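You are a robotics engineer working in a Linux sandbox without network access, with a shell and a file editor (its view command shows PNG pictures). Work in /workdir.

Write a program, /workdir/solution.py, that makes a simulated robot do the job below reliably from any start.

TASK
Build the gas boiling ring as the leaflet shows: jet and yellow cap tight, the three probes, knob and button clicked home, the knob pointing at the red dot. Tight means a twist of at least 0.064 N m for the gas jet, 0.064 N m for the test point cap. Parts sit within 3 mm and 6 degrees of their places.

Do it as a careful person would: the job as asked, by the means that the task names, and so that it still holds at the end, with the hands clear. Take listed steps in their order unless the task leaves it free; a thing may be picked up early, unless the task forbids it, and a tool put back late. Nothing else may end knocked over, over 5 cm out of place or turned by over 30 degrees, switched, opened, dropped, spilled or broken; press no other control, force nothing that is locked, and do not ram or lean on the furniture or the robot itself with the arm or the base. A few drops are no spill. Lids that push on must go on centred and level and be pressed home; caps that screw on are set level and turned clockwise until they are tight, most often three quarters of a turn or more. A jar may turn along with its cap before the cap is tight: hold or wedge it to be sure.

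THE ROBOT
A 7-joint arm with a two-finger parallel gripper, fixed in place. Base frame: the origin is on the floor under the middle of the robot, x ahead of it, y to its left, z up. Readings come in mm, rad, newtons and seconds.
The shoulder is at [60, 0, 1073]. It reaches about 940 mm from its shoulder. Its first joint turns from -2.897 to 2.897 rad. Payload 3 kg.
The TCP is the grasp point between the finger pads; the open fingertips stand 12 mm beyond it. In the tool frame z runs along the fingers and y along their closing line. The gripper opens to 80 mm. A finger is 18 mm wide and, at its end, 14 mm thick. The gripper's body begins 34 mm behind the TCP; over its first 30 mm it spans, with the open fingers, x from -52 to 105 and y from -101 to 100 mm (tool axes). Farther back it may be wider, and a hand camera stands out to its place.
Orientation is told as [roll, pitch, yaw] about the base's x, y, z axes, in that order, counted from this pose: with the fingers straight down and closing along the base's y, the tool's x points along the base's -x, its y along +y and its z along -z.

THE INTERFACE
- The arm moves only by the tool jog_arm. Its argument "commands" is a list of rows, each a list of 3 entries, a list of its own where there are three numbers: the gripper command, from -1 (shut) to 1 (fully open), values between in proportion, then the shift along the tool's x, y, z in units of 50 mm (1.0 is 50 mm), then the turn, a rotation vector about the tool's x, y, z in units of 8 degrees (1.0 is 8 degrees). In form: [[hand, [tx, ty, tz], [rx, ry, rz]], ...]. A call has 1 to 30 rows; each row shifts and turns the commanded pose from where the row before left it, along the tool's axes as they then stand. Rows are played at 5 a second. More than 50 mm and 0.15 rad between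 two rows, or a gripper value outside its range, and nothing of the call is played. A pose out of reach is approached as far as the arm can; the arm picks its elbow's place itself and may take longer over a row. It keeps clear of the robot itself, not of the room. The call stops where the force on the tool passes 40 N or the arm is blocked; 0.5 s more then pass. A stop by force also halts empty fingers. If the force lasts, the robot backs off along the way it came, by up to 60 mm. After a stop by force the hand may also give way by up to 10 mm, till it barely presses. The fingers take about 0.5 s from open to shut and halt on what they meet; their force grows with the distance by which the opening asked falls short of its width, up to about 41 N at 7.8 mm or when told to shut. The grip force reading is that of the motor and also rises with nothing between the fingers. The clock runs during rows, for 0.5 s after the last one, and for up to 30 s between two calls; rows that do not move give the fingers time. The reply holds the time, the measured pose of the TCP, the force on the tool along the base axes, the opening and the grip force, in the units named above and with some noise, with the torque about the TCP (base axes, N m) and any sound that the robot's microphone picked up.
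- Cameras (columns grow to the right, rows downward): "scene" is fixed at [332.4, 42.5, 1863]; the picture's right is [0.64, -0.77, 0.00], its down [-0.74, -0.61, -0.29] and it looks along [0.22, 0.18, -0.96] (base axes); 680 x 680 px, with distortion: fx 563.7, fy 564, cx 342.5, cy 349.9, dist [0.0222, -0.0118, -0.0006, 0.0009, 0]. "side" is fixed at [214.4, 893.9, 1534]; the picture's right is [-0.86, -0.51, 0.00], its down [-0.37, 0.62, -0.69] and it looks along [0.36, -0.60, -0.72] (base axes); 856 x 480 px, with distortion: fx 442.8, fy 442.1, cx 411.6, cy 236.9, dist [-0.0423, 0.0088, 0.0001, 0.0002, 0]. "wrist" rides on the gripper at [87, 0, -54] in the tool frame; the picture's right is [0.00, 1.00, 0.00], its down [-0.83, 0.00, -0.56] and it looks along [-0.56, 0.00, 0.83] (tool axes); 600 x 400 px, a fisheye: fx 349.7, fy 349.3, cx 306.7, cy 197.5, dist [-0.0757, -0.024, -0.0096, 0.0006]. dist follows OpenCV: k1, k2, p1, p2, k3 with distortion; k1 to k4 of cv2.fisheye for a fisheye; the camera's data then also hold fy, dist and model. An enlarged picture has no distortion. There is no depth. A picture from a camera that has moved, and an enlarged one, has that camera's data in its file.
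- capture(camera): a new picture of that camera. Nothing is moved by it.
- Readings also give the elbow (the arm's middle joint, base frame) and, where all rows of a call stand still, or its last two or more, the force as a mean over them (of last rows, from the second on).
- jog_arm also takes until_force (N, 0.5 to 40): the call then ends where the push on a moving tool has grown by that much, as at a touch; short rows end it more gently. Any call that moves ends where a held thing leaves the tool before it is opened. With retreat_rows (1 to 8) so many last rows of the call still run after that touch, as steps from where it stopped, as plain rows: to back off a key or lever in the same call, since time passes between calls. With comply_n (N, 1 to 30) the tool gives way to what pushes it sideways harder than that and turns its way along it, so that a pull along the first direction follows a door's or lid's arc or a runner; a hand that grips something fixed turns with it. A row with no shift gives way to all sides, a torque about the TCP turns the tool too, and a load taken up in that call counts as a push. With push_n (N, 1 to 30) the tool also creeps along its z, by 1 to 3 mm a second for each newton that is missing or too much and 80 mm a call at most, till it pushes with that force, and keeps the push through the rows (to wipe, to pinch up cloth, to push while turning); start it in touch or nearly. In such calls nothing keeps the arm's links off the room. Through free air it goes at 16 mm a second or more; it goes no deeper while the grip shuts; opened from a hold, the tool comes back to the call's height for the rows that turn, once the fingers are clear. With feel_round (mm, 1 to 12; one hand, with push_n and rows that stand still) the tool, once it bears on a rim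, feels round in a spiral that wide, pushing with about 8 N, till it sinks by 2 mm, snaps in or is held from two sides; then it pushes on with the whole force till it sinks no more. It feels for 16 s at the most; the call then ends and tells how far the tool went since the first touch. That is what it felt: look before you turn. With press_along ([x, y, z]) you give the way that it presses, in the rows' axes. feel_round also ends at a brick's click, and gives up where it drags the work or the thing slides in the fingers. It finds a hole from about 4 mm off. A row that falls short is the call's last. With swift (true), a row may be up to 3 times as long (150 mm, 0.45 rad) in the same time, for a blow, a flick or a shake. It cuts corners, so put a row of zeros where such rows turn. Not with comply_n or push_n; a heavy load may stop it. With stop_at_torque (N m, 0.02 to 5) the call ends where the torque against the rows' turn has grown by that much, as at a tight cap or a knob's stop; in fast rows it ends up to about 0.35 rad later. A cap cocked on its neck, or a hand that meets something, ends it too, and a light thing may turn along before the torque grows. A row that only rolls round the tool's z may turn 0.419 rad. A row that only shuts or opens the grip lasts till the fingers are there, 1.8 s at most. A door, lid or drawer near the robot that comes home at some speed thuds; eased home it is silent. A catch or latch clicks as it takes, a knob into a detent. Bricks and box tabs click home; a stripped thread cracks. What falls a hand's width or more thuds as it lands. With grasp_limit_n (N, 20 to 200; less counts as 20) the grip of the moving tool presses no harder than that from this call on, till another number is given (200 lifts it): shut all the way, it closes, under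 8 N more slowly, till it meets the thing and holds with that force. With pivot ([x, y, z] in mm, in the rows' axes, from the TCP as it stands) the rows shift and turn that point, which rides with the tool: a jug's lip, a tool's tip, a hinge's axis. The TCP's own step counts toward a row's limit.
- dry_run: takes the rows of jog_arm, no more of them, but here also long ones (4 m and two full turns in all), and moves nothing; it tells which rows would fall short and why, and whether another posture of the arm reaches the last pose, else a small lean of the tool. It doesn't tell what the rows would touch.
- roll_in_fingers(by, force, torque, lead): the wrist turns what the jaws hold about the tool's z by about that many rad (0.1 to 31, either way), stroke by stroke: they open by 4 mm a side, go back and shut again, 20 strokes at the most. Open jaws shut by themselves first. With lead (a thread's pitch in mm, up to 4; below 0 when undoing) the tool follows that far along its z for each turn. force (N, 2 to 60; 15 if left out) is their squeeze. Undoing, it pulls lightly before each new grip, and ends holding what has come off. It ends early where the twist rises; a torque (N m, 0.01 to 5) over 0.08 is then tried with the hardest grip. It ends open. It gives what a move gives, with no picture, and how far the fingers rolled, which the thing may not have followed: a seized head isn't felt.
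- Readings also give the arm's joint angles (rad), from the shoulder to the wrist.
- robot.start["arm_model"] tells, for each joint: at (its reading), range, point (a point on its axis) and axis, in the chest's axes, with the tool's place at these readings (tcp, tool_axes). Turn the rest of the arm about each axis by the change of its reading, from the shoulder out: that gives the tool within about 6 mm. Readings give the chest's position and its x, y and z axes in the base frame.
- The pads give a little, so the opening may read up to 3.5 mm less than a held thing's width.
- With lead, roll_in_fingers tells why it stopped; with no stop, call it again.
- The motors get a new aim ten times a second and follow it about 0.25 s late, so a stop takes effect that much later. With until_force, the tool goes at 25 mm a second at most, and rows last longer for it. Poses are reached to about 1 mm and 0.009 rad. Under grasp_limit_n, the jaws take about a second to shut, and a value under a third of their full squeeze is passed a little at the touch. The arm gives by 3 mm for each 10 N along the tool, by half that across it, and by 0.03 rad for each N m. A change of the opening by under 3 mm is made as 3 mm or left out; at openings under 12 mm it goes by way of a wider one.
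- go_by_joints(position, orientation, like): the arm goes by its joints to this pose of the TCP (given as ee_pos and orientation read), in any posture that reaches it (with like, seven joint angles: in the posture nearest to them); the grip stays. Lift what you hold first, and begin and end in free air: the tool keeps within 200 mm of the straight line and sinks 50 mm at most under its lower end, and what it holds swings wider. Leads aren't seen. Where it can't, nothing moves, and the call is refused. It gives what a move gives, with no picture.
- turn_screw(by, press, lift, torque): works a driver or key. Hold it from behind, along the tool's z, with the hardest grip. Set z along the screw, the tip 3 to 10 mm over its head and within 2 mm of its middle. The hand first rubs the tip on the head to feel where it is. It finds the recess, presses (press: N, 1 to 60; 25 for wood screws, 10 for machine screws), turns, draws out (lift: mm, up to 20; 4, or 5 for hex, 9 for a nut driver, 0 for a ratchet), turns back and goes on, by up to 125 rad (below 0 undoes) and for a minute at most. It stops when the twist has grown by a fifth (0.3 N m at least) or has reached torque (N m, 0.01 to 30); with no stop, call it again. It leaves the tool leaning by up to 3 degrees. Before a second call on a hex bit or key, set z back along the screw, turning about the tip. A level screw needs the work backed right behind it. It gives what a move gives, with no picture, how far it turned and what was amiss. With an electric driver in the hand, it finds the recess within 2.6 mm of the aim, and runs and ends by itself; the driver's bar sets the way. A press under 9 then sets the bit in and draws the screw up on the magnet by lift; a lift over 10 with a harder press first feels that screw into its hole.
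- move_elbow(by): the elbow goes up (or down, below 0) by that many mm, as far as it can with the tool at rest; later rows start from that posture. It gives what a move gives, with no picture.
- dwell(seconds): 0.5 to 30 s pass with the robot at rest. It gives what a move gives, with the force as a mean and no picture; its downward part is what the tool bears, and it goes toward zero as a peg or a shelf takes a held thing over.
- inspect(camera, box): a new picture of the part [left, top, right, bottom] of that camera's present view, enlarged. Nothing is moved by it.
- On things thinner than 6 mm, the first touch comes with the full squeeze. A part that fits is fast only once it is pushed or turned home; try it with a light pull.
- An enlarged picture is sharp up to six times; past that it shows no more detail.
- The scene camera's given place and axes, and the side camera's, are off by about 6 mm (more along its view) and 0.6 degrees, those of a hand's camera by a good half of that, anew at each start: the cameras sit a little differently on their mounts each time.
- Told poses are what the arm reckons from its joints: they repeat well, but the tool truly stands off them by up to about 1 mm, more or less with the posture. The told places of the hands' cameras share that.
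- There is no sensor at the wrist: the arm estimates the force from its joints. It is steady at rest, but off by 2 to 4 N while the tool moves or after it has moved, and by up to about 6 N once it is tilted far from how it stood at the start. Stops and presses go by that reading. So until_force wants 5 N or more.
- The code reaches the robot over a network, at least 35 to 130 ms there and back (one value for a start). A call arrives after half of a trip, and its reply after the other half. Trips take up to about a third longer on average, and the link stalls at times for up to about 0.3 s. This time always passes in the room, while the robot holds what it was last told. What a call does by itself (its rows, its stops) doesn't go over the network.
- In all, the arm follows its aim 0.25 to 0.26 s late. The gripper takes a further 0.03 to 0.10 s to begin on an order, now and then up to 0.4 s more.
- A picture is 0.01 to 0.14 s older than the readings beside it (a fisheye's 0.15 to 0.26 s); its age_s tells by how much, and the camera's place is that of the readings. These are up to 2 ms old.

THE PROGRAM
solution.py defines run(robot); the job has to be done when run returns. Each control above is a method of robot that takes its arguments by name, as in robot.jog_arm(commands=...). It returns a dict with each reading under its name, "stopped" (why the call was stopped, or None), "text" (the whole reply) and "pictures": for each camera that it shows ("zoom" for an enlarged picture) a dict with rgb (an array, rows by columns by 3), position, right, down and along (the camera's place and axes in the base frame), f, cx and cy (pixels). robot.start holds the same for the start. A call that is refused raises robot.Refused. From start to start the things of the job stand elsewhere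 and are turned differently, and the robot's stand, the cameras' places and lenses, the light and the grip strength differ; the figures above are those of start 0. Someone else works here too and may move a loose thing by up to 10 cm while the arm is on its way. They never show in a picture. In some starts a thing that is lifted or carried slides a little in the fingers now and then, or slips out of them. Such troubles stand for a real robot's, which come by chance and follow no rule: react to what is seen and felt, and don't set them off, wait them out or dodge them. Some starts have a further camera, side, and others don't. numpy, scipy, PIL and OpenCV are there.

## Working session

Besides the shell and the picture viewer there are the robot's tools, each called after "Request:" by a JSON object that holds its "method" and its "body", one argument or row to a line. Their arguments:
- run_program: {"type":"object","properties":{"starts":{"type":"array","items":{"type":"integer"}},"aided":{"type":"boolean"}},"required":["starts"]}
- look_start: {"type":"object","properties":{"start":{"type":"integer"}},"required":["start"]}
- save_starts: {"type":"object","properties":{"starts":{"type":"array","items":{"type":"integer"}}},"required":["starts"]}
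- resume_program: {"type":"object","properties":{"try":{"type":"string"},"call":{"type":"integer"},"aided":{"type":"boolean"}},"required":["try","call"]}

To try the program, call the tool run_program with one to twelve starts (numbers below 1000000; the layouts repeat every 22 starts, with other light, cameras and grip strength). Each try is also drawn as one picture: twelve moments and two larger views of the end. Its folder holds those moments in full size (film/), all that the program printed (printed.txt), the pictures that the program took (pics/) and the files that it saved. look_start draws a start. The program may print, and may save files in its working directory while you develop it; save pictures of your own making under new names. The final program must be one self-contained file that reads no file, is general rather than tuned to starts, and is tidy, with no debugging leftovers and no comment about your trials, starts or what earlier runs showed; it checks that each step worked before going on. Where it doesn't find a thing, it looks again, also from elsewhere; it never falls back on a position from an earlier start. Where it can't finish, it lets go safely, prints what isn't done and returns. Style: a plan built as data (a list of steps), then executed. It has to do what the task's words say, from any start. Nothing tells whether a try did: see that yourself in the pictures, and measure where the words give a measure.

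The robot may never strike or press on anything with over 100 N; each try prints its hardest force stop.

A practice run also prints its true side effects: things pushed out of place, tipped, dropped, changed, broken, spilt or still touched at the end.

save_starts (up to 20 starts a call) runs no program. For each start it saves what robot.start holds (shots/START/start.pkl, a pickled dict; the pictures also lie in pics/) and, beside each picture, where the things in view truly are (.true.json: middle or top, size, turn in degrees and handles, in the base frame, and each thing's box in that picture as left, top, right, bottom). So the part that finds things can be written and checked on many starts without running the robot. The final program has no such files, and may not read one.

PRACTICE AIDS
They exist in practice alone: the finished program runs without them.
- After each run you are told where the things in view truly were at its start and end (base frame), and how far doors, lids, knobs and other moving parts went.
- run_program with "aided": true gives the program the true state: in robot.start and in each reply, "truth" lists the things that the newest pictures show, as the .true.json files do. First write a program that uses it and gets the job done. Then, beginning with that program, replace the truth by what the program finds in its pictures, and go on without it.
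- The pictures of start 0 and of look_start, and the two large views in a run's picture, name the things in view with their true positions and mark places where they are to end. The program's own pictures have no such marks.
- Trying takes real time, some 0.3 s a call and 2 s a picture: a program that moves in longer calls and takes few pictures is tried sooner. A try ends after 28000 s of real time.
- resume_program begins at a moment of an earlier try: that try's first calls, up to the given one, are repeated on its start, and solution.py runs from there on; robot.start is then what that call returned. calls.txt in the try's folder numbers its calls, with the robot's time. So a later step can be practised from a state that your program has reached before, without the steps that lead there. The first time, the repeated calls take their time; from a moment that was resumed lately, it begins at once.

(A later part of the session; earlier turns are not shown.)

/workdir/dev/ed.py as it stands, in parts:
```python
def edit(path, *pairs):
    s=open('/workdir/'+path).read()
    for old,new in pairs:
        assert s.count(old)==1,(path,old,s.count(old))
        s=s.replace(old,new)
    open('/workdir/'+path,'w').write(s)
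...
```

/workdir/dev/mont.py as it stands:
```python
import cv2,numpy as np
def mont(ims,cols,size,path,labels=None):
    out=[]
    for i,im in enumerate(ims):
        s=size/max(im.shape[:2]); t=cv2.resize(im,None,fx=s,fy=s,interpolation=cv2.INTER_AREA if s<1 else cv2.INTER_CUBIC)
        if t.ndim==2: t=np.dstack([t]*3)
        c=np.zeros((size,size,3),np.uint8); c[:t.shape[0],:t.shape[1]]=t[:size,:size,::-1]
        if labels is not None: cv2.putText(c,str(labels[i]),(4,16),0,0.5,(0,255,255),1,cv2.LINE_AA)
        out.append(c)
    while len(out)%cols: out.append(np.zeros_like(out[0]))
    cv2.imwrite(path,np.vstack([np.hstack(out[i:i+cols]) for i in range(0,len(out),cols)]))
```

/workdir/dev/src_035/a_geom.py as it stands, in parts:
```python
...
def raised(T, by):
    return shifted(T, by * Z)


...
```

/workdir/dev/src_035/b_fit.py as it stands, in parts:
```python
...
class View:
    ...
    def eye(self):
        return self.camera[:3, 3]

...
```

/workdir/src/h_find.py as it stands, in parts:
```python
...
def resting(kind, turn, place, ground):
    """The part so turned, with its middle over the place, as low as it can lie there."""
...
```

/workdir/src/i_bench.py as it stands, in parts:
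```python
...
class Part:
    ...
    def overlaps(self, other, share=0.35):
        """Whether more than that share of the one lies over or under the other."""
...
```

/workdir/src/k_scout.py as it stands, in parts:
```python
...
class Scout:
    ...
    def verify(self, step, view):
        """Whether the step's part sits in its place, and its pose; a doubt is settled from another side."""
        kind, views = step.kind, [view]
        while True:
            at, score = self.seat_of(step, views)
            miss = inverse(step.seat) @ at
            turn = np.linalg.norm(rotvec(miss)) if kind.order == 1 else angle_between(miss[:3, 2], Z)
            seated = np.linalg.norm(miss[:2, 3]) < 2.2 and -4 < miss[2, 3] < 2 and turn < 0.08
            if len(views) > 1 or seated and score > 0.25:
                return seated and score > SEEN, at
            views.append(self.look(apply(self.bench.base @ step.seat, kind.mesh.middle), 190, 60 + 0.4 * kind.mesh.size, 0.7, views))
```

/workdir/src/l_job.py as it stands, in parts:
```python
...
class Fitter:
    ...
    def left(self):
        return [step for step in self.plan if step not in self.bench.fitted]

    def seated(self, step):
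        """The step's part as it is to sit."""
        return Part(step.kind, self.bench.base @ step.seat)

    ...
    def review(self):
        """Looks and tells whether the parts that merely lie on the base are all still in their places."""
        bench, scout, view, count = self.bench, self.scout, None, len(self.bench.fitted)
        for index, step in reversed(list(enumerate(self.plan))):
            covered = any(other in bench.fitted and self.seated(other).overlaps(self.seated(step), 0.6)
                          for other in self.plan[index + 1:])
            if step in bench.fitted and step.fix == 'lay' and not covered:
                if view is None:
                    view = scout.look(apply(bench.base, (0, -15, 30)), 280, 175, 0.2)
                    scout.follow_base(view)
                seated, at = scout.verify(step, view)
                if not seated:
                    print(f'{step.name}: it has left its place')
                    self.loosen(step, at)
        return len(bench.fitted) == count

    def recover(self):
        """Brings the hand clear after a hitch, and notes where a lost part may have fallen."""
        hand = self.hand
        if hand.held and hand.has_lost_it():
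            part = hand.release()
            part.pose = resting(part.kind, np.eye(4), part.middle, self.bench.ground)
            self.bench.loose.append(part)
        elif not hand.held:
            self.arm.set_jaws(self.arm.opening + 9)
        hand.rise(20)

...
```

```bash
cd /workdir && cat > /tmp/e.py <<'EOF'
import sys; sys.path.insert(0,'dev')
from ed import *
edit('src/l_job.py',
("""        \"\"\"Looks and tells whether the parts that merely lie on the base are all still in their places.\"\"\"
""", """        \"\"\"Looks and tells whether the parts that lie on the base, and have none on them, are all still in their places.\"\"\"
"""),
("""            covered = any(other in bench.fitted and self.seated(other).overlaps(self.seated(step), 0.6)
                          for other in self.plan[index + 1:])
            if step in bench.fitted and step.fix == 'lay' and not covered:
""", """            above = bench.loose + [self.seated(other) for other in self.plan[index + 1:] if other in bench.fitted]
            if step in bench.fitted and step.fix == 'lay' and not any(self.seated(step).overlaps(part, 0.6) for part in above):
"""),
("""            part.pose = resting(part.kind, np.eye(4), part.middle, self.bench.ground)
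""", """            seats = [raised(self.seated(step).pose, step.mouth / 3) for step in self.left()
                     if step.kind is part.kind and part.overlaps(self.seated(step))]
            part.pose = seats[0] if seats else resting(part.kind, np.eye(4), part.middle, self.bench.ground)
"""))
edit('src/k_scout.py', ("np.linalg.norm(miss[:2, 3]) < 2.2", "np.linalg.norm(miss[:2, 3]) < 2.4"))
EOF
python /tmp/e.py && python dev/build.py dev/trace.py && cat dev/build.py && cat src/d_arm.py
```

```text
2350 lines
import glob,sys
s=''.join(open(f).read() for f in sorted(glob.glob('/workdir/src/*.py')))
for extra in sys.argv[1:]: s+='\n\n'+open(extra).read()
open('/workdir/solution.py','w').write(s)
print(len(s.split('\n')),'lines')


# ---------------------------------------------------------------- the arm

DOWN = pose(turn=np.diag([-1.0, 1.0, -1.0]))
UPPER_ARM, FOREARM, WRIST_ASIDE, WRIST_ALONG = 326.6, 392.8, 88.0, 207.0
ROW_MM, ROW_RAD = 50.0, np.radians(8)
EASY_JOINTS = [-0.3, 0.0, 2.4, 0.0, 1.0, 0.0]


class Hitch(Exception):
    """Something did not go as planned; the step may be tried again."""


class Posture:
    """How the arm stands, elbow up, for each of a stack of tool poses."""

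    def __init__(self, shoulder, tools):
        x, y, z, place = np.moveaxis(tools[:, :3], -1, 0)
        hub = place - WRIST_ALONG * z - shoulder
        hinge = np.cross(Z, unit(hub * [1, 1, 0]))
        for _ in range(12):
            aside = unit(np.cross(z, hinge))
            wrist = hub - WRIST_ASIDE * aside
            span, out = np.linalg.norm(wrist, axis=1), unit(wrist * [1, 1, 0])
            bend = np.arccos(np.clip((span ** 2 + FOREARM ** 2 - UPPER_ARM ** 2) / (2 * span * FOREARM), -1, 1))
            slope = (np.arcsin(wrist[:, 2] / span) - bend - 0.212)[:, None]
            fore, side = out * np.cos(slope) + Z * np.sin(slope), np.cross(Z, out)
            square = np.cross(fore, z)
            hinge = unit(0.15 * hinge + square * np.where(dot(square, side) < 0, -1, 1)[:, None])
        self.azimuth = np.arctan2(out[:, 1], out[:, 0])
        self.roll = wrapped(np.arctan2(dot(y, aside), -dot(x, aside)) + 0.785) - 0.785
        nod = np.arctan2(dot(square, hinge), dot(fore, z))
        twist = np.arccos(np.clip(dot(side, hinge), -1, 1))
        loads = np.array([ramp(span, 660, 717), ramp(span, 330, 225), ramp(np.abs(self.roll + 0.785), 2.1, 2.72),
                          ramp(nod, 0.5, -0.5), ramp(nod, 2.4, 3.05), ramp(twist, 0.9, 1.7)])
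        self.strain = np.where(loads.max(axis=0) < 1, np.sum(loads ** 2, axis=0), np.inf)
        joints = [wrist + across * hinge - back * fore for across in (-70, 0, 70) for back in (0, 110, 220)]
        self.joints = shoulder + np.stack(joints + [hub, (hub + wrist) / 2], axis=1)


class Arm:
    """The robot's controls, in terms of tool poses."""

    def __init__(self, robot):
        self.robot, self.reading, self.grip, self.heard, self.wound = robot, robot.start, 1.0, [], False
        self.shoulder = np.add(robot.start['chest position'], robot.start['arm_model']['point'][0])

    @property
    def tool(self):
        turn = Rotation.from_euler('xyz', self.reading['orientation']).as_matrix()
        return pose(self.reading['ee_pos'], turn) @ DOWN

    @property
    def opening(self):
        return self.reading['grip_width']

    def posture(self, tools):
        return Posture(self.shoulder, np.reshape(tools, (-1, 4, 4)))

    def call(self, control, **arguments):
        try:
            reply = getattr(self.robot, control)(**arguments)
        except self.robot.Refused as refusal:
            self.reading = self.robot.dwell(seconds=0.5)
            raise Hitch(f'{control} was refused: {refusal}') from refusal
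        if 'ee_pos' in reply:
            self.reading = reply
            self.wound |= 'out of reach' in reply['text']
        self.heard += [line for line in reply['text'].splitlines() if line.startswith('heard')]
        return reply

    def still(self, count):
        return [[self.grip, [0, 0, 0], [0, 0, 0]]] * count

    def rows(self, poses, step=40.0, turn=0.13):
        """The rows that lead from where the tool stands through the poses."""
        rows, last = [], self.tool
        for target in poses:
            change = inverse(last) @ target
            shift, rotation = change[:3, 3], rotvec(change)
            count = int(max(np.linalg.norm(shift) / step, np.linalg.norm(rotation) / turn)) + 1
            for i in range(count):
                along = pose(turn=rotation * i / count)[:3, :3].T @ shift / count
                rows.append([self.grip, (along / ROW_MM).tolist(), (rotation / count / ROW_RAD).tolist()])
            last = target
        return rows

    def follow(self, poses, step=40.0, **options):
        """Moves through the poses; gives the reason if the move was stopped."""
        rows = self.rows(poses, step) + self.still(2)
        for first in range(0, len(rows), 30):
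            stopped = self.call('jog_arm', commands=rows[first:first + 30], **options)['stopped']
            if stopped:
                return stopped
        return None

    def move(self, *poses, step=40.0):
        stopped = self.follow(poses, step)
        if stopped:
            raise Hitch(f'the arm was stopped: {stopped}')

    def set_jaws(self, opening, **options):
        self.grip = float(np.clip(opening / 40 - 1, -1, 1))
        self.call('jog_arm', commands=self.still(3), **options)

    def lift_elbow(self):
        """Brings the elbow back up where it has sunk to one side."""
        if abs(self.reading['joint angles'][2]) > 0.8:
            self.wound |= abs(self.call('move_elbow', by=200)['joint angles'][2]) > 1.5

    def unwind(self):
        """Lifts the hand high, and takes an arm that has run into its joints' ends back to an easy posture."""
        self.follow([raised(self.tool, max((self.shoulder - self.tool[:3, 3])[2], 0))], 25)
        azimuth, self.wound = heading(self.tool[:3, 3] - self.shoulder), False
        self.call('go_by_joints', position=(self.shoulder + 420 * level(azimuth)).tolist(), orientation=[0, 0, azimuth],
                  like=[azimuth, *EASY_JOINTS])

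    def between(self, start, end, step, turn):
        """Poses on the way from one to another: round the shoulder, and rolling the way that the last joint allows."""
        def swivel(angle):
            return pose(self.shoulder, angle * Z) @ pose(-self.shoulder)

        ends = self.posture([start, end])
        sweep, allowed = np.diff(ends.azimuth)[0], np.diff(ends.roll)[0]
        last = swivel(-sweep) @ end
        lean = rotvec(swing(start[:3, 2], last[:3, 2]))
        roll = allowed + wrapped(rotvec(inverse(pose(turn=lean) @ start) @ last)[2] - allowed)
        count = max(apart(start, end) * (1 + sweep ** 2 / 16) / step, (np.linalg.norm(lean) + abs(roll - sweep)) / turn)
        poses = []
        for share in np.linspace(0, 1, int(count) + 2):
            T = pose(turn=lean * share) @ start @ spin(Z, roll * share)
            T[:3, 3] = start[:3, 3] + share * (last - start)[:3, 3]
            poses.append(swivel(sweep * share) @ T)
        return np.array(poses)
```

Request:
{"method": "run_program", "body": {
  "starts": [16,20,21,2],
  "aided": true
}}

```text
start 16: the program ran to its end; ended at 1076 s after 545 calls; force stops 0; side effects: none; picture: runs/041_start16/film.png
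truly, at the start (base frame, mm): gas boiling ring middle [347.0, 549.0, 788.0], turned -40.0 degrees; spill ring middle [121.0, 755.0, 757.0], turned 50.0 degrees; burner body middle [-103.0, 736.0, 770.0], turned -60.0 degrees; flame ring middle [7.0, 666.0, 757.0], turned -37.0 degrees; burner cap middle [50.0, 540.0, 749.0], turned -157.0 degrees; pan rest middle [547.0, 438.0, 787.0], turned 47.0 degrees; pan rest middle [590.0, 397.0, 787.0], turned 47.0 degrees; pan rest middle [634.0, 356.0, 787.0], turned 47.0 degrees; pan rest middle [677.0, 315.0, 787.0], turned 47.0 degrees; knob bezel middle [398.0, 316.0, 752.0], turned -10.0 degrees; gas jet middle [640.0, 160.0, 747.0], turned -150.0 degrees; igniter middle [523.0, 326.0, 774.0], turned -43.0 degrees; thermocouple middle [563.0, 288.0, 776.0], turned -43.0 degrees; pilot burner middle [483.0, 363.0, 773.0], turned -43.0 degrees; gas knob middle [484.0, 252.0, 762.0], turned -18.0 degrees; spark button middle [543.0, 231.0, 756.0], turned -43.0 degrees
truly, at the end (base frame, mm): gas boiling ring middle [346.0, 548.0, 788.0], turned -40.0 degrees; spill ring middle [354.0, 560.0, 819.0], turned 161.0 degrees; burner body middle [355.0, 560.0, 832.0], turned -122.0 degrees; flame ring middle [355.0, 560.0, 856.0], turned -34.0 degrees; burner cap middle [355.0, 560.0, 868.0], turned -134.0 degrees; pan rest middle [433.0, 566.0, 849.0], turned 5.0 degrees; pan rest middle [349.0, 637.0, 849.0], turned 95.0 degrees; pan rest middle [279.0, 553.0, 849.0], turned -175.0 degrees; pan rest middle [362.0, 482.0, 849.0], turned -85.0 degrees; knob bezel middle [267.0, 454.0, 814.0], turned -59.0 degrees; gas jet middle [356.0, 560.0, 832.0], turned -160.0 degrees; igniter middle [322.0, 588.0, 837.0],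 turned -120.0 degrees; thermocouple middle [328.0, 526.0, 838.0], turned -3.0 degrees; pilot burner middle [390.0, 531.0, 835.0], turned 55.0 degrees; gas knob middle [268.0, 455.0, 833.0], turned -39.0 degrees; spark button middle [329.0, 403.0, 822.0], turned 97.0 degrees
The boiling ring is built.

start 20: the program ran to its end; ended at 1038 s after 513 calls; force stops 1, the hardest at 40 N; side effects: none; picture: runs/041_start20/film.png
truly, at the start (base frame, mm): gas boiling ring middle [587.0, 222.0, 788.0], turned -87.0 degrees; spill ring middle [633.0, 491.0, 757.0], turned 13.0 degrees; burner body middle [438.0, 598.0, 770.0], turned -171.0 degrees; flame ring middle [437.0, 506.0, 757.0], turned 9.0 degrees; burner cap middle [419.0, 421.0, 753.0], turned -46.0 degrees; pan rest middle [688.0, 25.0, 787.0], turned 0.0 degrees; pan rest middle [688.0, -35.0, 787.0], turned 0.0 degrees; pan rest middle [688.0, -95.0, 787.0], turned 0.0 degrees; pan rest middle [688.0, -155.0, 787.0], turned 0.0 degrees; knob bezel middle [432.0, -228.0, 744.0], turned -148.0 degrees; gas jet middle [621.0, -222.0, 747.0], turned -98.0 degrees; igniter middle [590.0, -35.0, 774.0], turned -90.0 degrees; thermocouple middle [590.0, -90.0, 776.0], turned -90.0 degrees; pilot burner middle [590.0, 20.0, 773.0], turned -90.0 degrees; gas knob middle [426.0, -100.0, 759.0], turned -54.0 degrees; spark button middle [535.0, -115.0, 756.0], turned -90.0 degrees
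truly, at the end (base frame, mm): gas boiling ring middle [587.0, 221.0, 788.0], turned -87.0 degrees; spill ring middle [602.0, 223.0, 819.0], turned -53.0 degrees; burner body middle [601.0, 222.0, 832.0], turned -110.0 degrees; flame ring middle [601.0, 222.0, 856.0], turned -10.0 degrees; burner cap middle [601.0, 222.0, 868.0], turned -160.0 degrees; pan rest middle [659.0, 170.0, 849.0], turned -42.0 degrees; pan rest middle [653.0, 280.0, 849.0], turned 48.0 degrees; pan rest middle [543.0, 273.0, 849.0], turned 138.0 degrees; pan rest middle [550.0, 164.0, 849.0], turned -132.0 degrees; knob bezel middle [464.0, 214.0, 814.0], turned 118.0 degrees; gas jet middle [602.0, 222.0, 832.0], turned 166.0 degrees; igniter middle [599.0, 266.0, 837.0], turned -168.0 degrees; thermocouple middle [558.0, 219.0, 838.0], turned 167.0 degrees; pilot burner middle [604.0, 178.0, 835.0], turned 9.0 degrees; gas knob middle [465.0, 214.0, 833.0], turned -88.0 degrees; spark button middle [470.0, 134.0, 822.0], turned -19.0 degrees
The boiling ring is built.

start 21: the program ran to its end; ended at 5805 s after 1634 calls; force stops 0; side effects: none; picture: runs/041_start21/film.png
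truly, at the start (base frame, mm): gas boiling ring middle [566.0, 250.0, 788.0], turned -94.0 degrees; spill ring middle [587.0, 557.0, 757.0], turned -93.0 degrees; burner body middle [363.0, 598.0, 766.0], turned 115.0 degrees; flame ring middle [436.0, 566.0, 757.0], turned -93.0 degrees; burner cap middle [390.0, 476.0, 756.0], turned -5.0 degrees; pan rest middle [654.0, 33.0, 787.0], turned -4.0 degrees; pan rest middle [649.0, -27.0, 787.0], turned -4.0 degrees; pan rest middle [645.0, -86.0, 787.0], turned -4.0 degrees; pan rest middle [641.0, -146.0, 787.0], turned -4.0 degrees; knob bezel middle [378.0, -236.0, 744.0], turned 78.0 degrees; gas jet middle [478.0, -216.0, 747.0], turned 150.0 degrees; igniter middle [551.0, -19.0, 774.0], turned -94.0 degrees; thermocouple middle [547.0, -74.0, 776.0], turned -94.0 degrees; pilot burner middle [555.0, 35.0, 773.0], turned -94.0 degrees; gas knob middle [407.0, -72.0, 762.0], turned -169.0 degrees; spark button middle [491.0, -95.0, 756.0], turned -94.0 degrees
truly, at the end (base frame, mm): gas boiling ring middle [567.0, 250.0, 788.0], turned -94.0 degrees; spill ring middle [583.0, 249.0, 819.0], turned -52.0 degrees; burner body middle [582.0, 249.0, 832.0], turned -5.0 degrees; flame ring middle [583.0, 248.0, 856.0], turned -159.0 degrees; burner cap middle [583.0, 248.0, 868.0], turned -84.0 degrees; pan rest middle [632.0, 189.0, 849.0], turned -49.0 degrees; pan rest middle [641.0, 299.0, 849.0], turned 41.0 degrees; pan rest middle [531.0, 307.0, 849.0], turned 131.0 degrees; pan rest middle [682.0, -31.0, 754.0], turned 146.0 degrees; knob bezel middle [378.0, -236.0, 744.0], turned 78.0 degrees; gas jet middle [582.0, 248.0, 832.0], turned 157.0 degrees; igniter middle [585.0, 292.0, 837.0], turned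 172.0 degrees; thermocouple middle [538.0, 252.0, 838.0], turned -157.0 degrees; pilot burner middle [578.0, 205.0, 835.0], turned 16.0 degrees; gas knob middle [407.0, -73.0, 762.0], turned -169.0 degrees; spark button middle [490.0, -96.0, 756.0], turned -94.0 degrees
gas jet: the hand has no room to set the gas jet down
pan rest 4: the arm was stopped: stopped in row 10: the held thing left the tool; the commanded pose is now the measured one
pan rest 4: the arm was stopped: stopped in row 4: the held thing left the tool; the commanded pose is now the measured one
pan rest 4: the pan rest is no longer where it was seen
pan rest 4: the pan rest is not to be seen
pan rest 4: the pan rest is not to be seen
pan rest 4: the pan rest is not to be seen
pan rest 4: the pan rest is not to be seen
pan rest 4: the pan rest is not to be seen
pan rest 4: the pan rest is not to be seen
pan rest 4: the pan rest is not to be seen
pan rest 4: the pan rest is not to be seen
pan rest 4: the pan rest is not to be seen
pan rest 4: the pan rest is not to be seen
pan rest 4: the pan rest is not to be seen
pan rest 4: the pan rest is not to be seen
Not done: pan rest 4, knob bezel, gas knob, spark button

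start 2: the program ran to its end; ended at 1117 s after 539 calls; force stops 0; side effects: none; picture: runs/041_start2/film.png
truly, at the start (base frame, mm): gas boiling ring middle [565.0, -299.0, 788.0], turned -135.0 degrees; spill ring middle [806.0, -90.0, 757.0], turned -141.0 degrees; burner body middle [780.0, 157.0, 766.0], turned -64.0 degrees; flame ring middle [711.0, 29.0, 757.0], turned -141.0 degrees; burner cap middle [605.0, -61.0, 753.0], turned -91.0 degrees; pan rest middle [492.0, -511.0, 787.0], turned -43.0 degrees; pan rest middle [451.0, -555.0, 787.0], turned -43.0 degrees; pan rest middle [410.0, -599.0, 787.0], turned -43.0 degrees; pan rest middle [369.0, -643.0, 787.0], turned -43.0 degrees; knob bezel middle [124.0, -467.0, 744.0], turned 137.0 degrees; gas jet middle [296.0, -701.0, 747.0], turned -97.0 degrees; igniter middle [379.0, -488.0, 774.0], turned -133.0 degrees; thermocouple middle [341.0, -528.0, 776.0], turned -133.0 degrees; pilot burner middle [416.0, -447.0, 773.0], turned -133.0 degrees; gas knob middle [253.0, -450.0, 762.0], turned 141.0 degrees; spark button middle [268.0, -520.0, 756.0], turned -147.0 degrees
truly, at the end (base frame, mm): gas boiling ring middle [564.0, -299.0, 788.0], turned -136.0 degrees; spill ring middle [574.0, -309.0, 819.0], turned -107.0 degrees; burner body middle [574.0, -310.0, 832.0], turned -130.0 degrees; flame ring middle [574.0, -310.0, 856.0], turned -142.0 degrees; burner cap middle [575.0, -310.0, 868.0], turned -134.0 degrees; pan rest middle [573.0, -387.0, 849.0], turned -91.0 degrees; pan rest middle [652.0, -311.0, 849.0], turned -1.0 degrees; pan rest middle [574.0, -232.0, 849.0], turned 89.0 degrees; pan rest middle [497.0, -309.0, 849.0], turned 179.0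 degrees; knob bezel middle [477.0, -212.0, 814.0], turned 137.0 degrees; gas jet middle [574.0, -310.0, 832.0], turned 119.0 degrees; igniter middle [605.0, -279.0, 837.0], turned -68.0 degrees; thermocouple middle [543.0, -278.0, 838.0], turned -68.0 degrees; pilot burner middle [543.0, -341.0, 835.0], turned -30.0 degrees; gas knob middle [478.0, -212.0, 833.0], turned -135.0 degrees; spark button middle [421.0, -268.0, 822.0], turned -30.0 degrees
The boiling ring is built.
```

```bash
cd /workdir; grep -n -E "HITCH|slip|MOVED" runs/041_start16/trace.txt | head; grep -n "STEP pan rest 3" runs/041_start21/trace.txt; awk '/STEP pan rest 3/{f=1} f' runs/041_start21/trace.txt | head -90 | cut -c1-200; grep -n -B12 -A14 "no room to set" runs/041_start21/trace.txt | cut -c1-200
```

```text
33:[48]    MOVED gas jet [-2. -1.  1.] tilt 90 90
54:[93]    MOVED gas jet [ 0.  0. -4.] tilt 0 0
106:[178]    MOVED thermocouple [-2.  0.  0.] tilt 0 0
241:[396]    MOVED pan rest [ 0. -1. -2.] tilt 1 2
261:[424]    MOVED pan rest [ 2.  0. -2.] tilt 1 2
278:[451]    MOVED pan rest [ 0.  1. -2.] tilt 1 2
268:[411] STEP pan rest 3 True clock 867 real 959
[411] STEP pan rest 3 True clock 867 real 959
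[414]   refine pan rest True 0.55 at [ 638.6 -145.7  785.6] tilt 2 err [-0.4  3.3 -1.4] truetilt 2
[414]   plan cost 1.3 at [ 0. -0. 73.] hold lean 0 tool x [ 1.  -0.1  0. ] z [ 0. -0. -1.]
[417]   refine pan rest True 0.52 at [ 638.  -147.   786.7] tilt 2 err [-1.   2.  -0.3] truetilt 2
[417]   plan cost 1.3 at [ 0.  0. 73.] hold lean 0 tool x [ 1.  -0.1  0. ] z [ 0. -0. -1.]
[422]   lower 0.4 [ 0.2 -0.3] F [-1.6, -1.1, 1.2]
[423]    MOVED pan rest [0. 2. 0.] tilt 2 2
[423]   grasp 14.0/14 skew 0.0 [ 0.5  0.5 73.8]
[425]     jog_arm {} [613.3, 29.6, 892.3] F [-0.9, -1.7, -1.7] w 0.0 ['stopped in row 10: the held thing left the tool']
[425] HITCH the arm was stopped: stopped in row 10: the held thing left the tool; the commanded pose is now the measured one
[427]   RECOVERED False
[429]      base 0.37 [-2.  -1.4  0.3]
[429]   seat pan rest 3 [0.7 1.1 1.1] [ 1.3 -1.1  0.5] 0.36
[429]   seat pan rest 2 [ 1.1  1.2 -2.6] [ 0.6 -1.9 -0.2] 0.53
[429]   seat pan rest 1 [-2.5 -3.1  4.9] [-3.2 -0.9 -0.1] 0.46
[431]   seat pan rest 1 [ 1.  -0.6 -0.6] [-0.7 -2.6 -0.2] 0.45
[431]   seat burner cap [-0.7  0.4 -2.9] [-2.1  0.9  1.2] 0.51
[431]   seat spill ring [-0.6  1.1 -2. ] [-0.6 -0.3 -1.9] 0.47
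[431]   REVIEWED ['pan rest 4', 'knob bezel', 'gas knob']
[433]   refine pan rest True 0.17 at [620.3  45.6 754.3] tilt 90 err [-9.7  6.6  0.3] truetilt 90
[433]   plan none
[433]   HALT [442.5 446.5 754.3] [-0.7  0.7  0. ]
[433]   plan cost 9.6 at [ 0.   6.9 36.3] hold lean 90 tool x [ 0.9 -0.5  0. ] z [-0. -0. -1.]
[436]   refine pan rest True 0.43 at [628.4  41.3 751.3] tilt 87 err [-1.6  2.3 -2.7] truetilt 90
[436]   plan cost 11.8 at [ 0.1  9.2 36.7] hold lean 87 tool x [ 0.9 -0.5  0. ] z [-0. -0. -1.]
[439]   refine pan rest True 0.50 at [629.4  40.4 753.9] tilt 90 err [-0.6  1.4 -0.1] truetilt 90
[439]   plan cost 9.7 at [ 0.2  6.9 36.3] hold lean 90 tool x [ 0.9 -0.4  0. ] z [-0.  0. -1.]
[444]   lower 0.1 [-0.2  0.1] F [-0.6, 0.2, -0.2]
[445]   grasp 13.7/14 skew 0.0 [36.6 -0.1  7.2]
[452]     jog_arm {'until_force': 7.0} [416.2, 472.5, 761.9] F [-0.6, -1.1, -0.4] w 13.7 ['stopped in row 4: touch']
[452]   lower 2.7 [-0.2  0.3] F [-0.6, -1.1, -0.4]
[456]   refine pan rest True 0.55 at [438.  499.3 754.6] tilt 88 err [-0.  -0.7 -0.4] truetilt 90
[456]   plan none
[456]   STAND [332.  122.5 -62.5] [ 0. -1.]
[456]   plan cost 6.8 at [ 0.   8.5 38. ] hold lean 40 tool x [ 0.5 -0.5  0.7] z [ 0.5 -0.5 -0.7]
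[459]   refine pan rest True 0.37 at [439.3 499.5 756.8] tilt 89 err [ 1.3 -0.5  1.8] truetilt 90
[459]   plan cost 6.5 at [-0.   7.  39.5] hold lean 40 tool x [ 0.5 -0.4  0.8] z [ 0.5 -0.5 -0.7]
[464]   lower 0.3 [-0.4 -0.2] F [-2.0, -2.0, 1.8]
[465]   grasp 13.8/14 skew 0.0 [19.9 -0.3 35.1]
[469]   gauge [0.8 0.  0.9] [-0.3  0.  -0.1] 0.42 0.43 n10 at [712.5 -93.4 833.6] tilt 0 err [ 0.5 -1.4  1.6] truetilt 4
[473]   lower 0.1 [ 0.2 -0. ] F [-1.5, 0.8, -0.2]
[474]   gauge [ 0. -0.  0.] [0.1 0.  0.1] 0.42 0.45 n10 at [712.4 -93.9 814.7] tilt 0 err [-0.6 -2.9 -2.3] truetilt 5
[476]     jog_arm {'until_force': 7.0} [678.1, -98.0, 809.3] F [-0.4, 2.0, -1.3] w 13.7 ['stopped in row 3: touch']
[476]   lower 23.1 [0.1 0.7] F [-0.4, 2.0, -1.3]
[477]     jog_arm {'push_n': 8, 'feel_round': 8} [677.6, -98.8, 791.5] F [-1.6, 0.1, -2.7] w 13.7 ['stopped in row 12: it sank and bears again, or is held from two sides']
[481]     jog_arm {'until_force': 7.0} [678.5, -98.6, 789.1] F [-1.8, -1.7, 1.5] w 13.7 ['stopped in row 5: touch']
[481]   lower 2.9 [ 0.4 -1.1] F [-1.8, -1.7, 1.5]
[481]   offered [-0.4  1.1  0.9]
[482]    MOVED pan rest [ 1. -1. -3.] tilt 2 2
[486]   refine pan rest True 0.52 at [712.8 -89.9 786. ] tilt 2 err [-1.2  2.1 -1. ] truetilt 2
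[486]   plan cost 0.4 at [ 0. -0. 73.] hold lean 0 tool x [-1.   0.1  0. ] z [-0. -0. -1.]
[489]   refine pan rest True 0.47 at [712.8 -91.6 787. ] tilt 2 err [-1.2  0.4 -0. ] truetilt 2
[489]   plan cost 0.4 at [ 0.  0. 73.] hold lean 0 tool x [-1.   0.1  0. ] z [-0.  0. -1.]
[494]   lower -0.4 [0.1 0.2] F [-1.5, -1.2, -2.0]
[495]   grasp 14.0/14 skew 0.0 [ 0.  -0.1 72.6]
[497]     jog_arm {} [642.9, 2.8, 876.0] F [-0.6, -1.2, 0.7] w 0.0 ['stopped in row 4: the held thing left the tool']
[497] HITCH the arm was stopped: stopped in row 4: the held thing left the tool; the commanded pose is now the measured one
[498]    MOVED pan rest [ 3. -5. -2.] tilt 71 74
[499]   RECOVERED False
[501]      base 0.40 [ 0.4  0.3 -0.7]
[501]   seat pan rest 3 [-0.1 -2.6  0.2] [-2.2 -0.  -1. ] 0.35
[503]   seat pan rest 3 [ 1.  -1.3 -0.1] [-1.2 -2.   0.1] 0.39
[503]   seat pan rest 2 [-0.8 -1.5 -1.9] [-0.6  0.9 -1. ] 0.41
[503]   seat pan rest 1 [-0.3  1.1 -3.4] [0.  0.3 1.2] 0.45
[503]   seat burner cap [ 0.2 -0.2  2.5] [-1.6 -0.7 -0.2] 0.32
[505]   seat burner cap [-0.3  0.6  0.9] [-0.5 -0.6 -2.4] 0.39
[505]   seat spill ring [-0.8  1.9 -0.8] [0.6 0.3 2.6] 0.43
[505]   REVIEWED ['pan rest 4', 'knob bezel', 'gas knob']
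[507]   refine pan rest True 0.16 at [683.7  -6.4 747.5] tilt 46 err [ 1.7 24.6 -6.5] truetilt 74
[507]   plan cost 1.1 at [-0.  0. 73.] hold lean 15 tool x [-0.8  0.3  0.5] z [-0.5  0.2 -0.9]
[510]   refine pan rest False 0.16 at [683.7  -6.4 747.5] tilt 46 err [ 1.7 24.6 -6.5] truetilt 74
[512]   refine pan rest False 0.16 at [683.7  -6.4 747.5] tilt 46 err [ 1.7 24.6 -6.5] truetilt 74
[512] HITCH the pan rest is no longer where it was seen
[514]   RECOVERED False
[517]      base 0.42 [ 0.4  0.3 -0.5]
[517]   seat pan rest 3 [ 1.6 -1.9  0.6] [-2.  -2.6  0.4] 0.44
[520]   seat pan rest 3 [ 1.1 -1.2 -0.1] [-1.3 -2.1  0.2] 0.41
[520]   seat pan rest 2 [-0.4 -0.6 -2.7] [ 0.3  0.7 -1.1] 0.45
[520]   seat pan rest 1 [-0.1  1.2 -2.3] [0.8 0.3 0.9] 0.45
[520]   seat burner cap [-0.1  0.4  0.7] [-0.6 -0.4  3.8] 0.40
[520]   seat spill ring [-0.7  1.2 -0.7] [ 1.7  0.  -0.5] 0.44
[520]   REVIEWED ['pan rest 4', 'knob bezel', 'gas knob']
[522]   refine pan rest False 0.16 at [683.7  -6.4 747.5] tilt 46 err [ 1.7 24.6 -6.5] truetilt 74
[524] find_parts 9s wanted 1 found 1
[524]       pan rest 0.31 at [678.1 -29.6 754.3] tilt 89 err [-3.9  1.4  0.3] truetilt 74
[526]   refine pan rest False 0.31 at [678.1 -29.6 754.3] tilt 89 err [-3.9  1.4  0.3] truetilt 74
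[533]     move_elbow {} [558.8, -136.1, 1061.1] F [-1.4, 0.5, -1.2] w 39.0 []
[539] find_parts 32s wanted 1 found 0
[551]     move_elbow {} [418.7, -372.8, 1061.6] F [-1.7, -1.5, -1.3] w 39.0 []
[553] find_parts 33s wanted 1 found 0
22-[26]   refine spark button True 0.64 at [489.6 -94.2 755.6] tilt 1 err [-1.4  0.8 -0.4] truetilt 0
23-[29]   refine igniter True 0.53 at [550.6 -18.4 774.6] tilt 1 err [-0.4  0.6  0.6] truetilt 0
24-[31]   refine gas jet True 0.43 at [ 477.3 -215.   747.4] tilt 89 err [-0.7  1.   0.4] truetilt 90
25-[33]   refine thermocouple True 0.46 at [546.7 -73.2 775.1] tilt 1 err [-0.3  0.8 -0.9] truetilt 0
26-[35]   refine gas jet True 0.45 at [ 477.1 -214.9  747.4] tilt 89 err [-0.9  1.1  0.4] truetilt 90
27-[35]   plan none
28-[35]   HALT [562.6 340.1 809.9] [0. 0. 1.]
29-[35]   plan cost 12.4 at [-7.  0. 15.] hold lean 50 tool x [-0.4 -0.7  0.6] z [-0.3 -0.5 -0.8]
30-[38]   refine gas jet True 0.63 at [ 477.6 -215.6  748.2] tilt 90 err [-0.4  0.4  1.2] truetilt 90
31-[38]   plan cost 12.1 at [-5.5  0.  16.5] hold lean 50 tool x [-0.4 -0.7  0.6] z [-0.3 -0.6 -0.8]
32-[43]   lower 1.5 [ 0.4 -0.2] F [-0.5, 1.3, 3.7]
33-[44]   grasp 15.8/16 skew 0.0 [ 8.4  0.5 16. ]
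34:[45] HITCH the hand has no room to set the gas jet down
35-[46]   RECOVERED True
36-[52]     jog_arm {'until_force': 7.0} [561.0, 346.5, 825.4] F [-0.4, -0.1, 0.5] w 15.8 ['stopped in row 5: touch']
37-[52]   lower 2.0 [-0.3 -0.2] F [-0.4, -0.1, 0.5]
38-[53]   REVIEWED ['gas jet', 'test point cap', 'igniter']
39-[56]   refine gas jet True 0.55 at [563.  340.1 817.1] tilt 90 err [-0.   0.1  0.1] truetilt 90
40-[56]   plan cost 4.8 at [-7. -0. 12.] hold lean 30 tool x [ 0.1 -0.5  0.9] z [ 0.2 -0.8 -0.5]
41-[59]   refine gas jet True 0.74 at [563.9 340.3 817.9] tilt 90 err [0.9 0.3 0.9] truetilt 90
42-[59]   plan cost 4.6 at [-7.  0. 12.] hold lean 30 tool x [ 0.1 -0.5  0.9] z [ 0.2 -0.8 -0.5]
43-[64]   lower 0.6 [0.1 0.2] F [-0.6, -1.2, 1.4]
44-[65]   grasp 15.8/16 skew 0.0 [-0.5  0.2 14.3]
45-[68]   gauge [-0.3 -0.3  0.6] [-0.1 -0.   0.1] 0.33 0.39 n30 at [580.7 248.8 865.3] tilt 0 err [-1.3  0.8  0.3] truetilt 0
46-[68]      base 0.37 [1.3 0.7 0. ]
47-[72]   lower -1.0 [ 0.5 -0.1] F [-1.5, 2.0, -0.3]
48-[73]   gauge [-0.4 -0.2  0.3] [ 0. -0. -0.] 0.40 0.40 n30 at [582.3 249.9 844.8] tilt 0 err [-0.7  0.9 -0.2] truetilt 0
```

View /workdir/runs/041_start21/film.png

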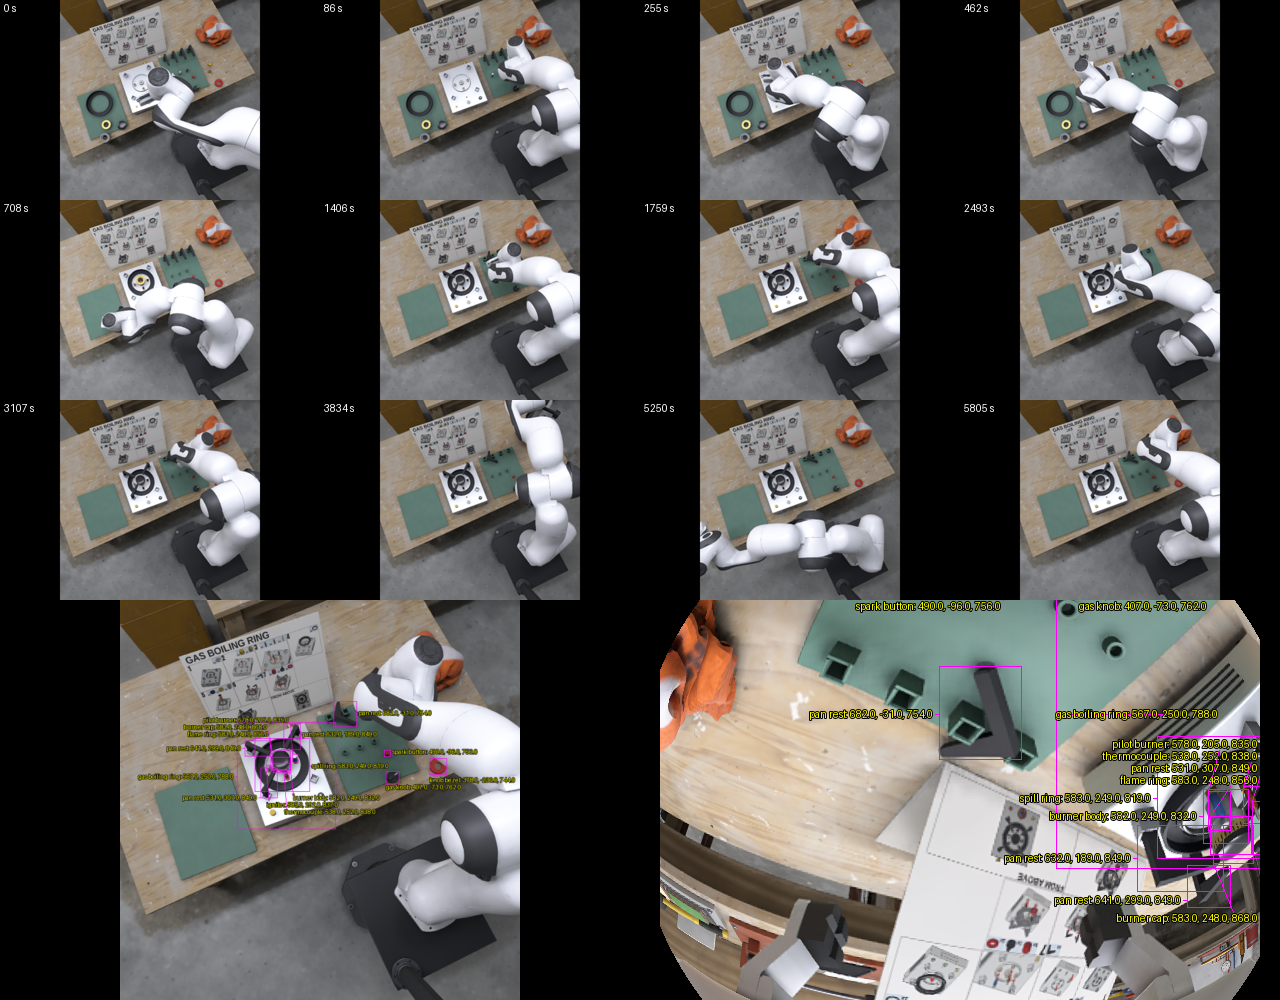

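```bash
cd /workdir/ && python dev/show.py runs/041_start21 433,436,507,510,512,522,524,526 4 420; awk '/STEP pan rest 3/{f=1} f' runs/041_start21/trace.txt | grep -E "refine|   pan rest" | tail -n +14 | cut -c1-140 | head -40; cat dev/lib.py dev/t21.py
```

```text
[524]       pan rest 0.31 at [678.1 -29.6 754.3] tilt 89 err [-3.9  1.4  0.3] truetilt 74
[526]   refine pan rest False 0.31 at [678.1 -29.6 754.3] tilt 89 err [-3.9  1.4  0.3] truetilt 74
[589]       pan rest 0.30 at [678.5 -31.1 754.4] tilt 86 err [-3.5 -0.1  0.4] truetilt 74
[591]   refine pan rest False 0.30 at [678.5 -31.1 754.4] tilt 86 err [-3.5 -0.1  0.4] truetilt 74
[603]       pan rest 0.16 at [327.6  52.8 779.6] tilt 2 err [-302.4   12.8   14.6] truetilt 90
[606]   refine pan rest False 0.16 at [327.6  52.8 779.6] tilt 2 err [-302.4   12.8   14.6] truetilt 90
[635]       pan rest 0.19 at [677.8 -31.  754.3] tilt 89 err [-4.2 -0.   0.3] truetilt 74
[638]   refine pan rest False 0.19 at [677.8 -31.  754.3] tilt 89 err [-4.2 -0.   0.3] truetilt 74
[673]       pan rest 0.17 at [677.8 -31.7 754.3] tilt 89 err [-4.2 -0.7  0.3] truetilt 74
[676]   refine pan rest False 0.17 at [677.8 -31.7 754.3] tilt 89 err [-4.2 -0.7  0.3] truetilt 74
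[714]       pan rest 0.21 at [678.  -31.5 754.3] tilt 88 err [-4.  -0.5  0.3] truetilt 74
[717]   refine pan rest False 0.21 at [678.  -31.5 754.3] tilt 88 err [-4.  -0.5  0.3] truetilt 74
[753]       pan rest 0.16 at [372.2 -24.3 779.3] tilt 0 err [-257.8  -64.3   14.3] truetilt 90
[755]   refine pan rest False 0.16 at [372.2 -24.3 779.3] tilt 0 err [-257.8  -64.3   14.3] truetilt 90
[790]       pan rest 0.20 at [678.1 -31.6 754.3] tilt 89 err [-3.9 -0.6  0.3] truetilt 74
[792]   refine pan rest False 0.20 at [678.1 -31.6 754.3] tilt 89 err [-3.9 -0.6  0.3] truetilt 74
[835]       pan rest 0.33 at [678.9 -31.7 754.4] tilt 86 err [-3.1 -0.7  0.4] truetilt 74
[838]   refine pan rest False 0.33 at [678.9 -31.7 754.4] tilt 86 err [-3.1 -0.7  0.4] truetilt 74
[850]       pan rest 0.16 at [328.1 125.5 779.5] tilt 4 err [-202.9 -181.5  -69.5] truetilt 2
[854]   refine pan rest False 0.16 at [328.1 125.5 779.5] tilt 4 err [-202.9 -181.5  -69.5] truetilt 2
[877]       pan rest 0.18 at [371.6 -25.  779.4] tilt 0 err [-258.4  -65.    14.4] truetilt 90
[879]   refine pan rest False 0.18 at [371.6 -25.  779.4] tilt 0 err [-258.4  -65.    14.4] truetilt 90
[916]       pan rest 0.18 at [370.  -24.4 779.4] tilt 0 err [-260.   -64.4   14.4] truetilt 90
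[919]   refine pan rest False 0.18 at [370.  -24.4 779.4] tilt 0 err [-260.   -64.4   14.4] truetilt 90
[952]       pan rest 0.18 at [677.9 -31.2 754.3] tilt 89 err [-4.1 -0.2  0.3] truetilt 74
[954]   refine pan rest False 0.18 at [677.9 -31.2 754.3] tilt 89 err [-4.1 -0.2  0.3] truetilt 74
[993]       pan rest 0.16 at [677.6 -32.  754.3] tilt 89 err [-4.4 -1.   0.3] truetilt 74
[995]   refine pan rest False 0.16 at [677.6 -32.  754.3] tilt 89 err [-4.4 -1.   0.3] truetilt 74
[1006]       pan rest 0.15 at [616.9 136.5 850.3] tilt 0 err [-15.1 -52.5   1.3] truetilt 2
[1009]   refine pan rest False 0.15 at [616.9 136.5 850.3] tilt 0 err [-15.1 -52.5   1.3] truetilt 2
[1035]       pan rest 0.32 at [678.7 -31.3 754.5] tilt 86 err [-3.3 -0.3  0.5] truetilt 74
[1037]   refine pan rest False 0.32 at [678.7 -31.3 754.5] tilt 86 err [-3.3 -0.3  0.5] truetilt 74
[1073]       pan rest 0.17 at [370.  -24.  779.3] tilt 0 err [-260.   -64.    14.3] truetilt 90
[1076]   refine pan rest False 0.17 at [370.  -24.  779.3] tilt 0 err [-260.   -64.    14.3] truetilt 90
[1114]       pan rest 0.18 at [677.8 -31.6 754.3] tilt 89 err [-4.2 -0.6  0.3] truetilt 74
[1116]   refine pan rest False 0.18 at [677.8 -31.6 754.3] tilt 89 err [-4.2 -0.6  0.3] truetilt 74
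[1152]       pan rest 0.30 at [678.3 -31.4 754.4] tilt 85 err [-3.7 -0.4  0.4] truetilt 74
[1155]   refine pan rest False 0.30 at [678.3 -31.4 754.4] tilt 85 err [-3.7 -0.4  0.4] truetilt 74
[1198]       pan rest 0.18 at [677.6 -31.5 754.3] tilt 89 err [-4.4 -0.5  0.3] truetilt 74
[1201]   refine pan rest False 0.18 at [677.6 -31.5 754.3] tilt 89 err [-4.4 -0.5  0.3] truetilt 74
import glob,pickle,sys,os,json,time
sys.path.insert(0,'/workdir/dev')
from mont import mont
for _f in sorted(glob.glob('/workdir/src/*.py')):
    exec(compile(open(_f).read(),_f,'exec'))
np.set_printoptions(precision=2,suppress=True,linewidth=170)
def draw(view,mesh,T,count=700,im=None,screens=(),col=None):
    im=view.rgb.copy() if im is None else im
    t=Trace(view,mesh,T,0.5,count,screens)
    if not len(t.points): return im
    m,w=t.match(apply(inverse(view.camera)@T,t.points),max(0.25,1/t.scale))
    for p,ww in zip(t.pixels,w):
        cv2.circle(im,(int(p[0]*8),int(p[1]*8)),8,col or ((0,255,0) if ww>0.15 else (255,0,255)),-1,cv2.LINE_AA,3)
    return im
def asview(d):
    v=View.__new__(View); v.cast=(0,0); v.__dict__.update(d); v.kept={}; return v
def loadlog(run):
    log,truth=pickle.load(open(run+'/log.pkl','rb')); return [(n,asview(d)) for n,d in log],truth
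from t9 import *
def load(run):
    n=int(run.split('start')[1]); d=pickle.load(open(run+'/bench.pkl','rb'))
    class R: start=pickle.load(open(f'shots/{n%22}/start.pkl','rb'))
    F=Fitter(R,PLAN); b=F.bench; b.base,b.leaflet=d['base'],d['leaflet']; b.ground=Relief(d['floor']); b.ground.heights=d['heights'].astype(np.float32)
    b.loose=[Part(KK[k],T,1) for k,T in d['loose']]; b.holders=[(p.kind.holder,p.pose) for p in b.loose if p.kind.holder]
    return F
if __name__=='__main__':
    F=load('runs/028_start0'); b=F.bench; h=F.hand
    print([ (inverse(b.base)@L)[:3,3] for L in b.leaflet],[np.degrees(rotvec(inverse(b.base)@L)) for L in b.leaflet])
    for s in PLAN[:10]: b.fitted[s]=s.seat
    b.loose=[p for p in b.loose if p.kind is PAN_REST]
    R=b.relief(); G=F.goals(PLAN[10])
    for hold in PAN_REST.holds:
        if abs(hold.at[2,3]-73)<0.1:
            t=G@hold.at; P=h.arm.posture(t)
            print(t[0,:3,0],t[0,:3,2],'strain',P.strain,'roll',P.roll,'arm',R.arm_room(P,2),'hand',R.hand_room(t,23,2))
```

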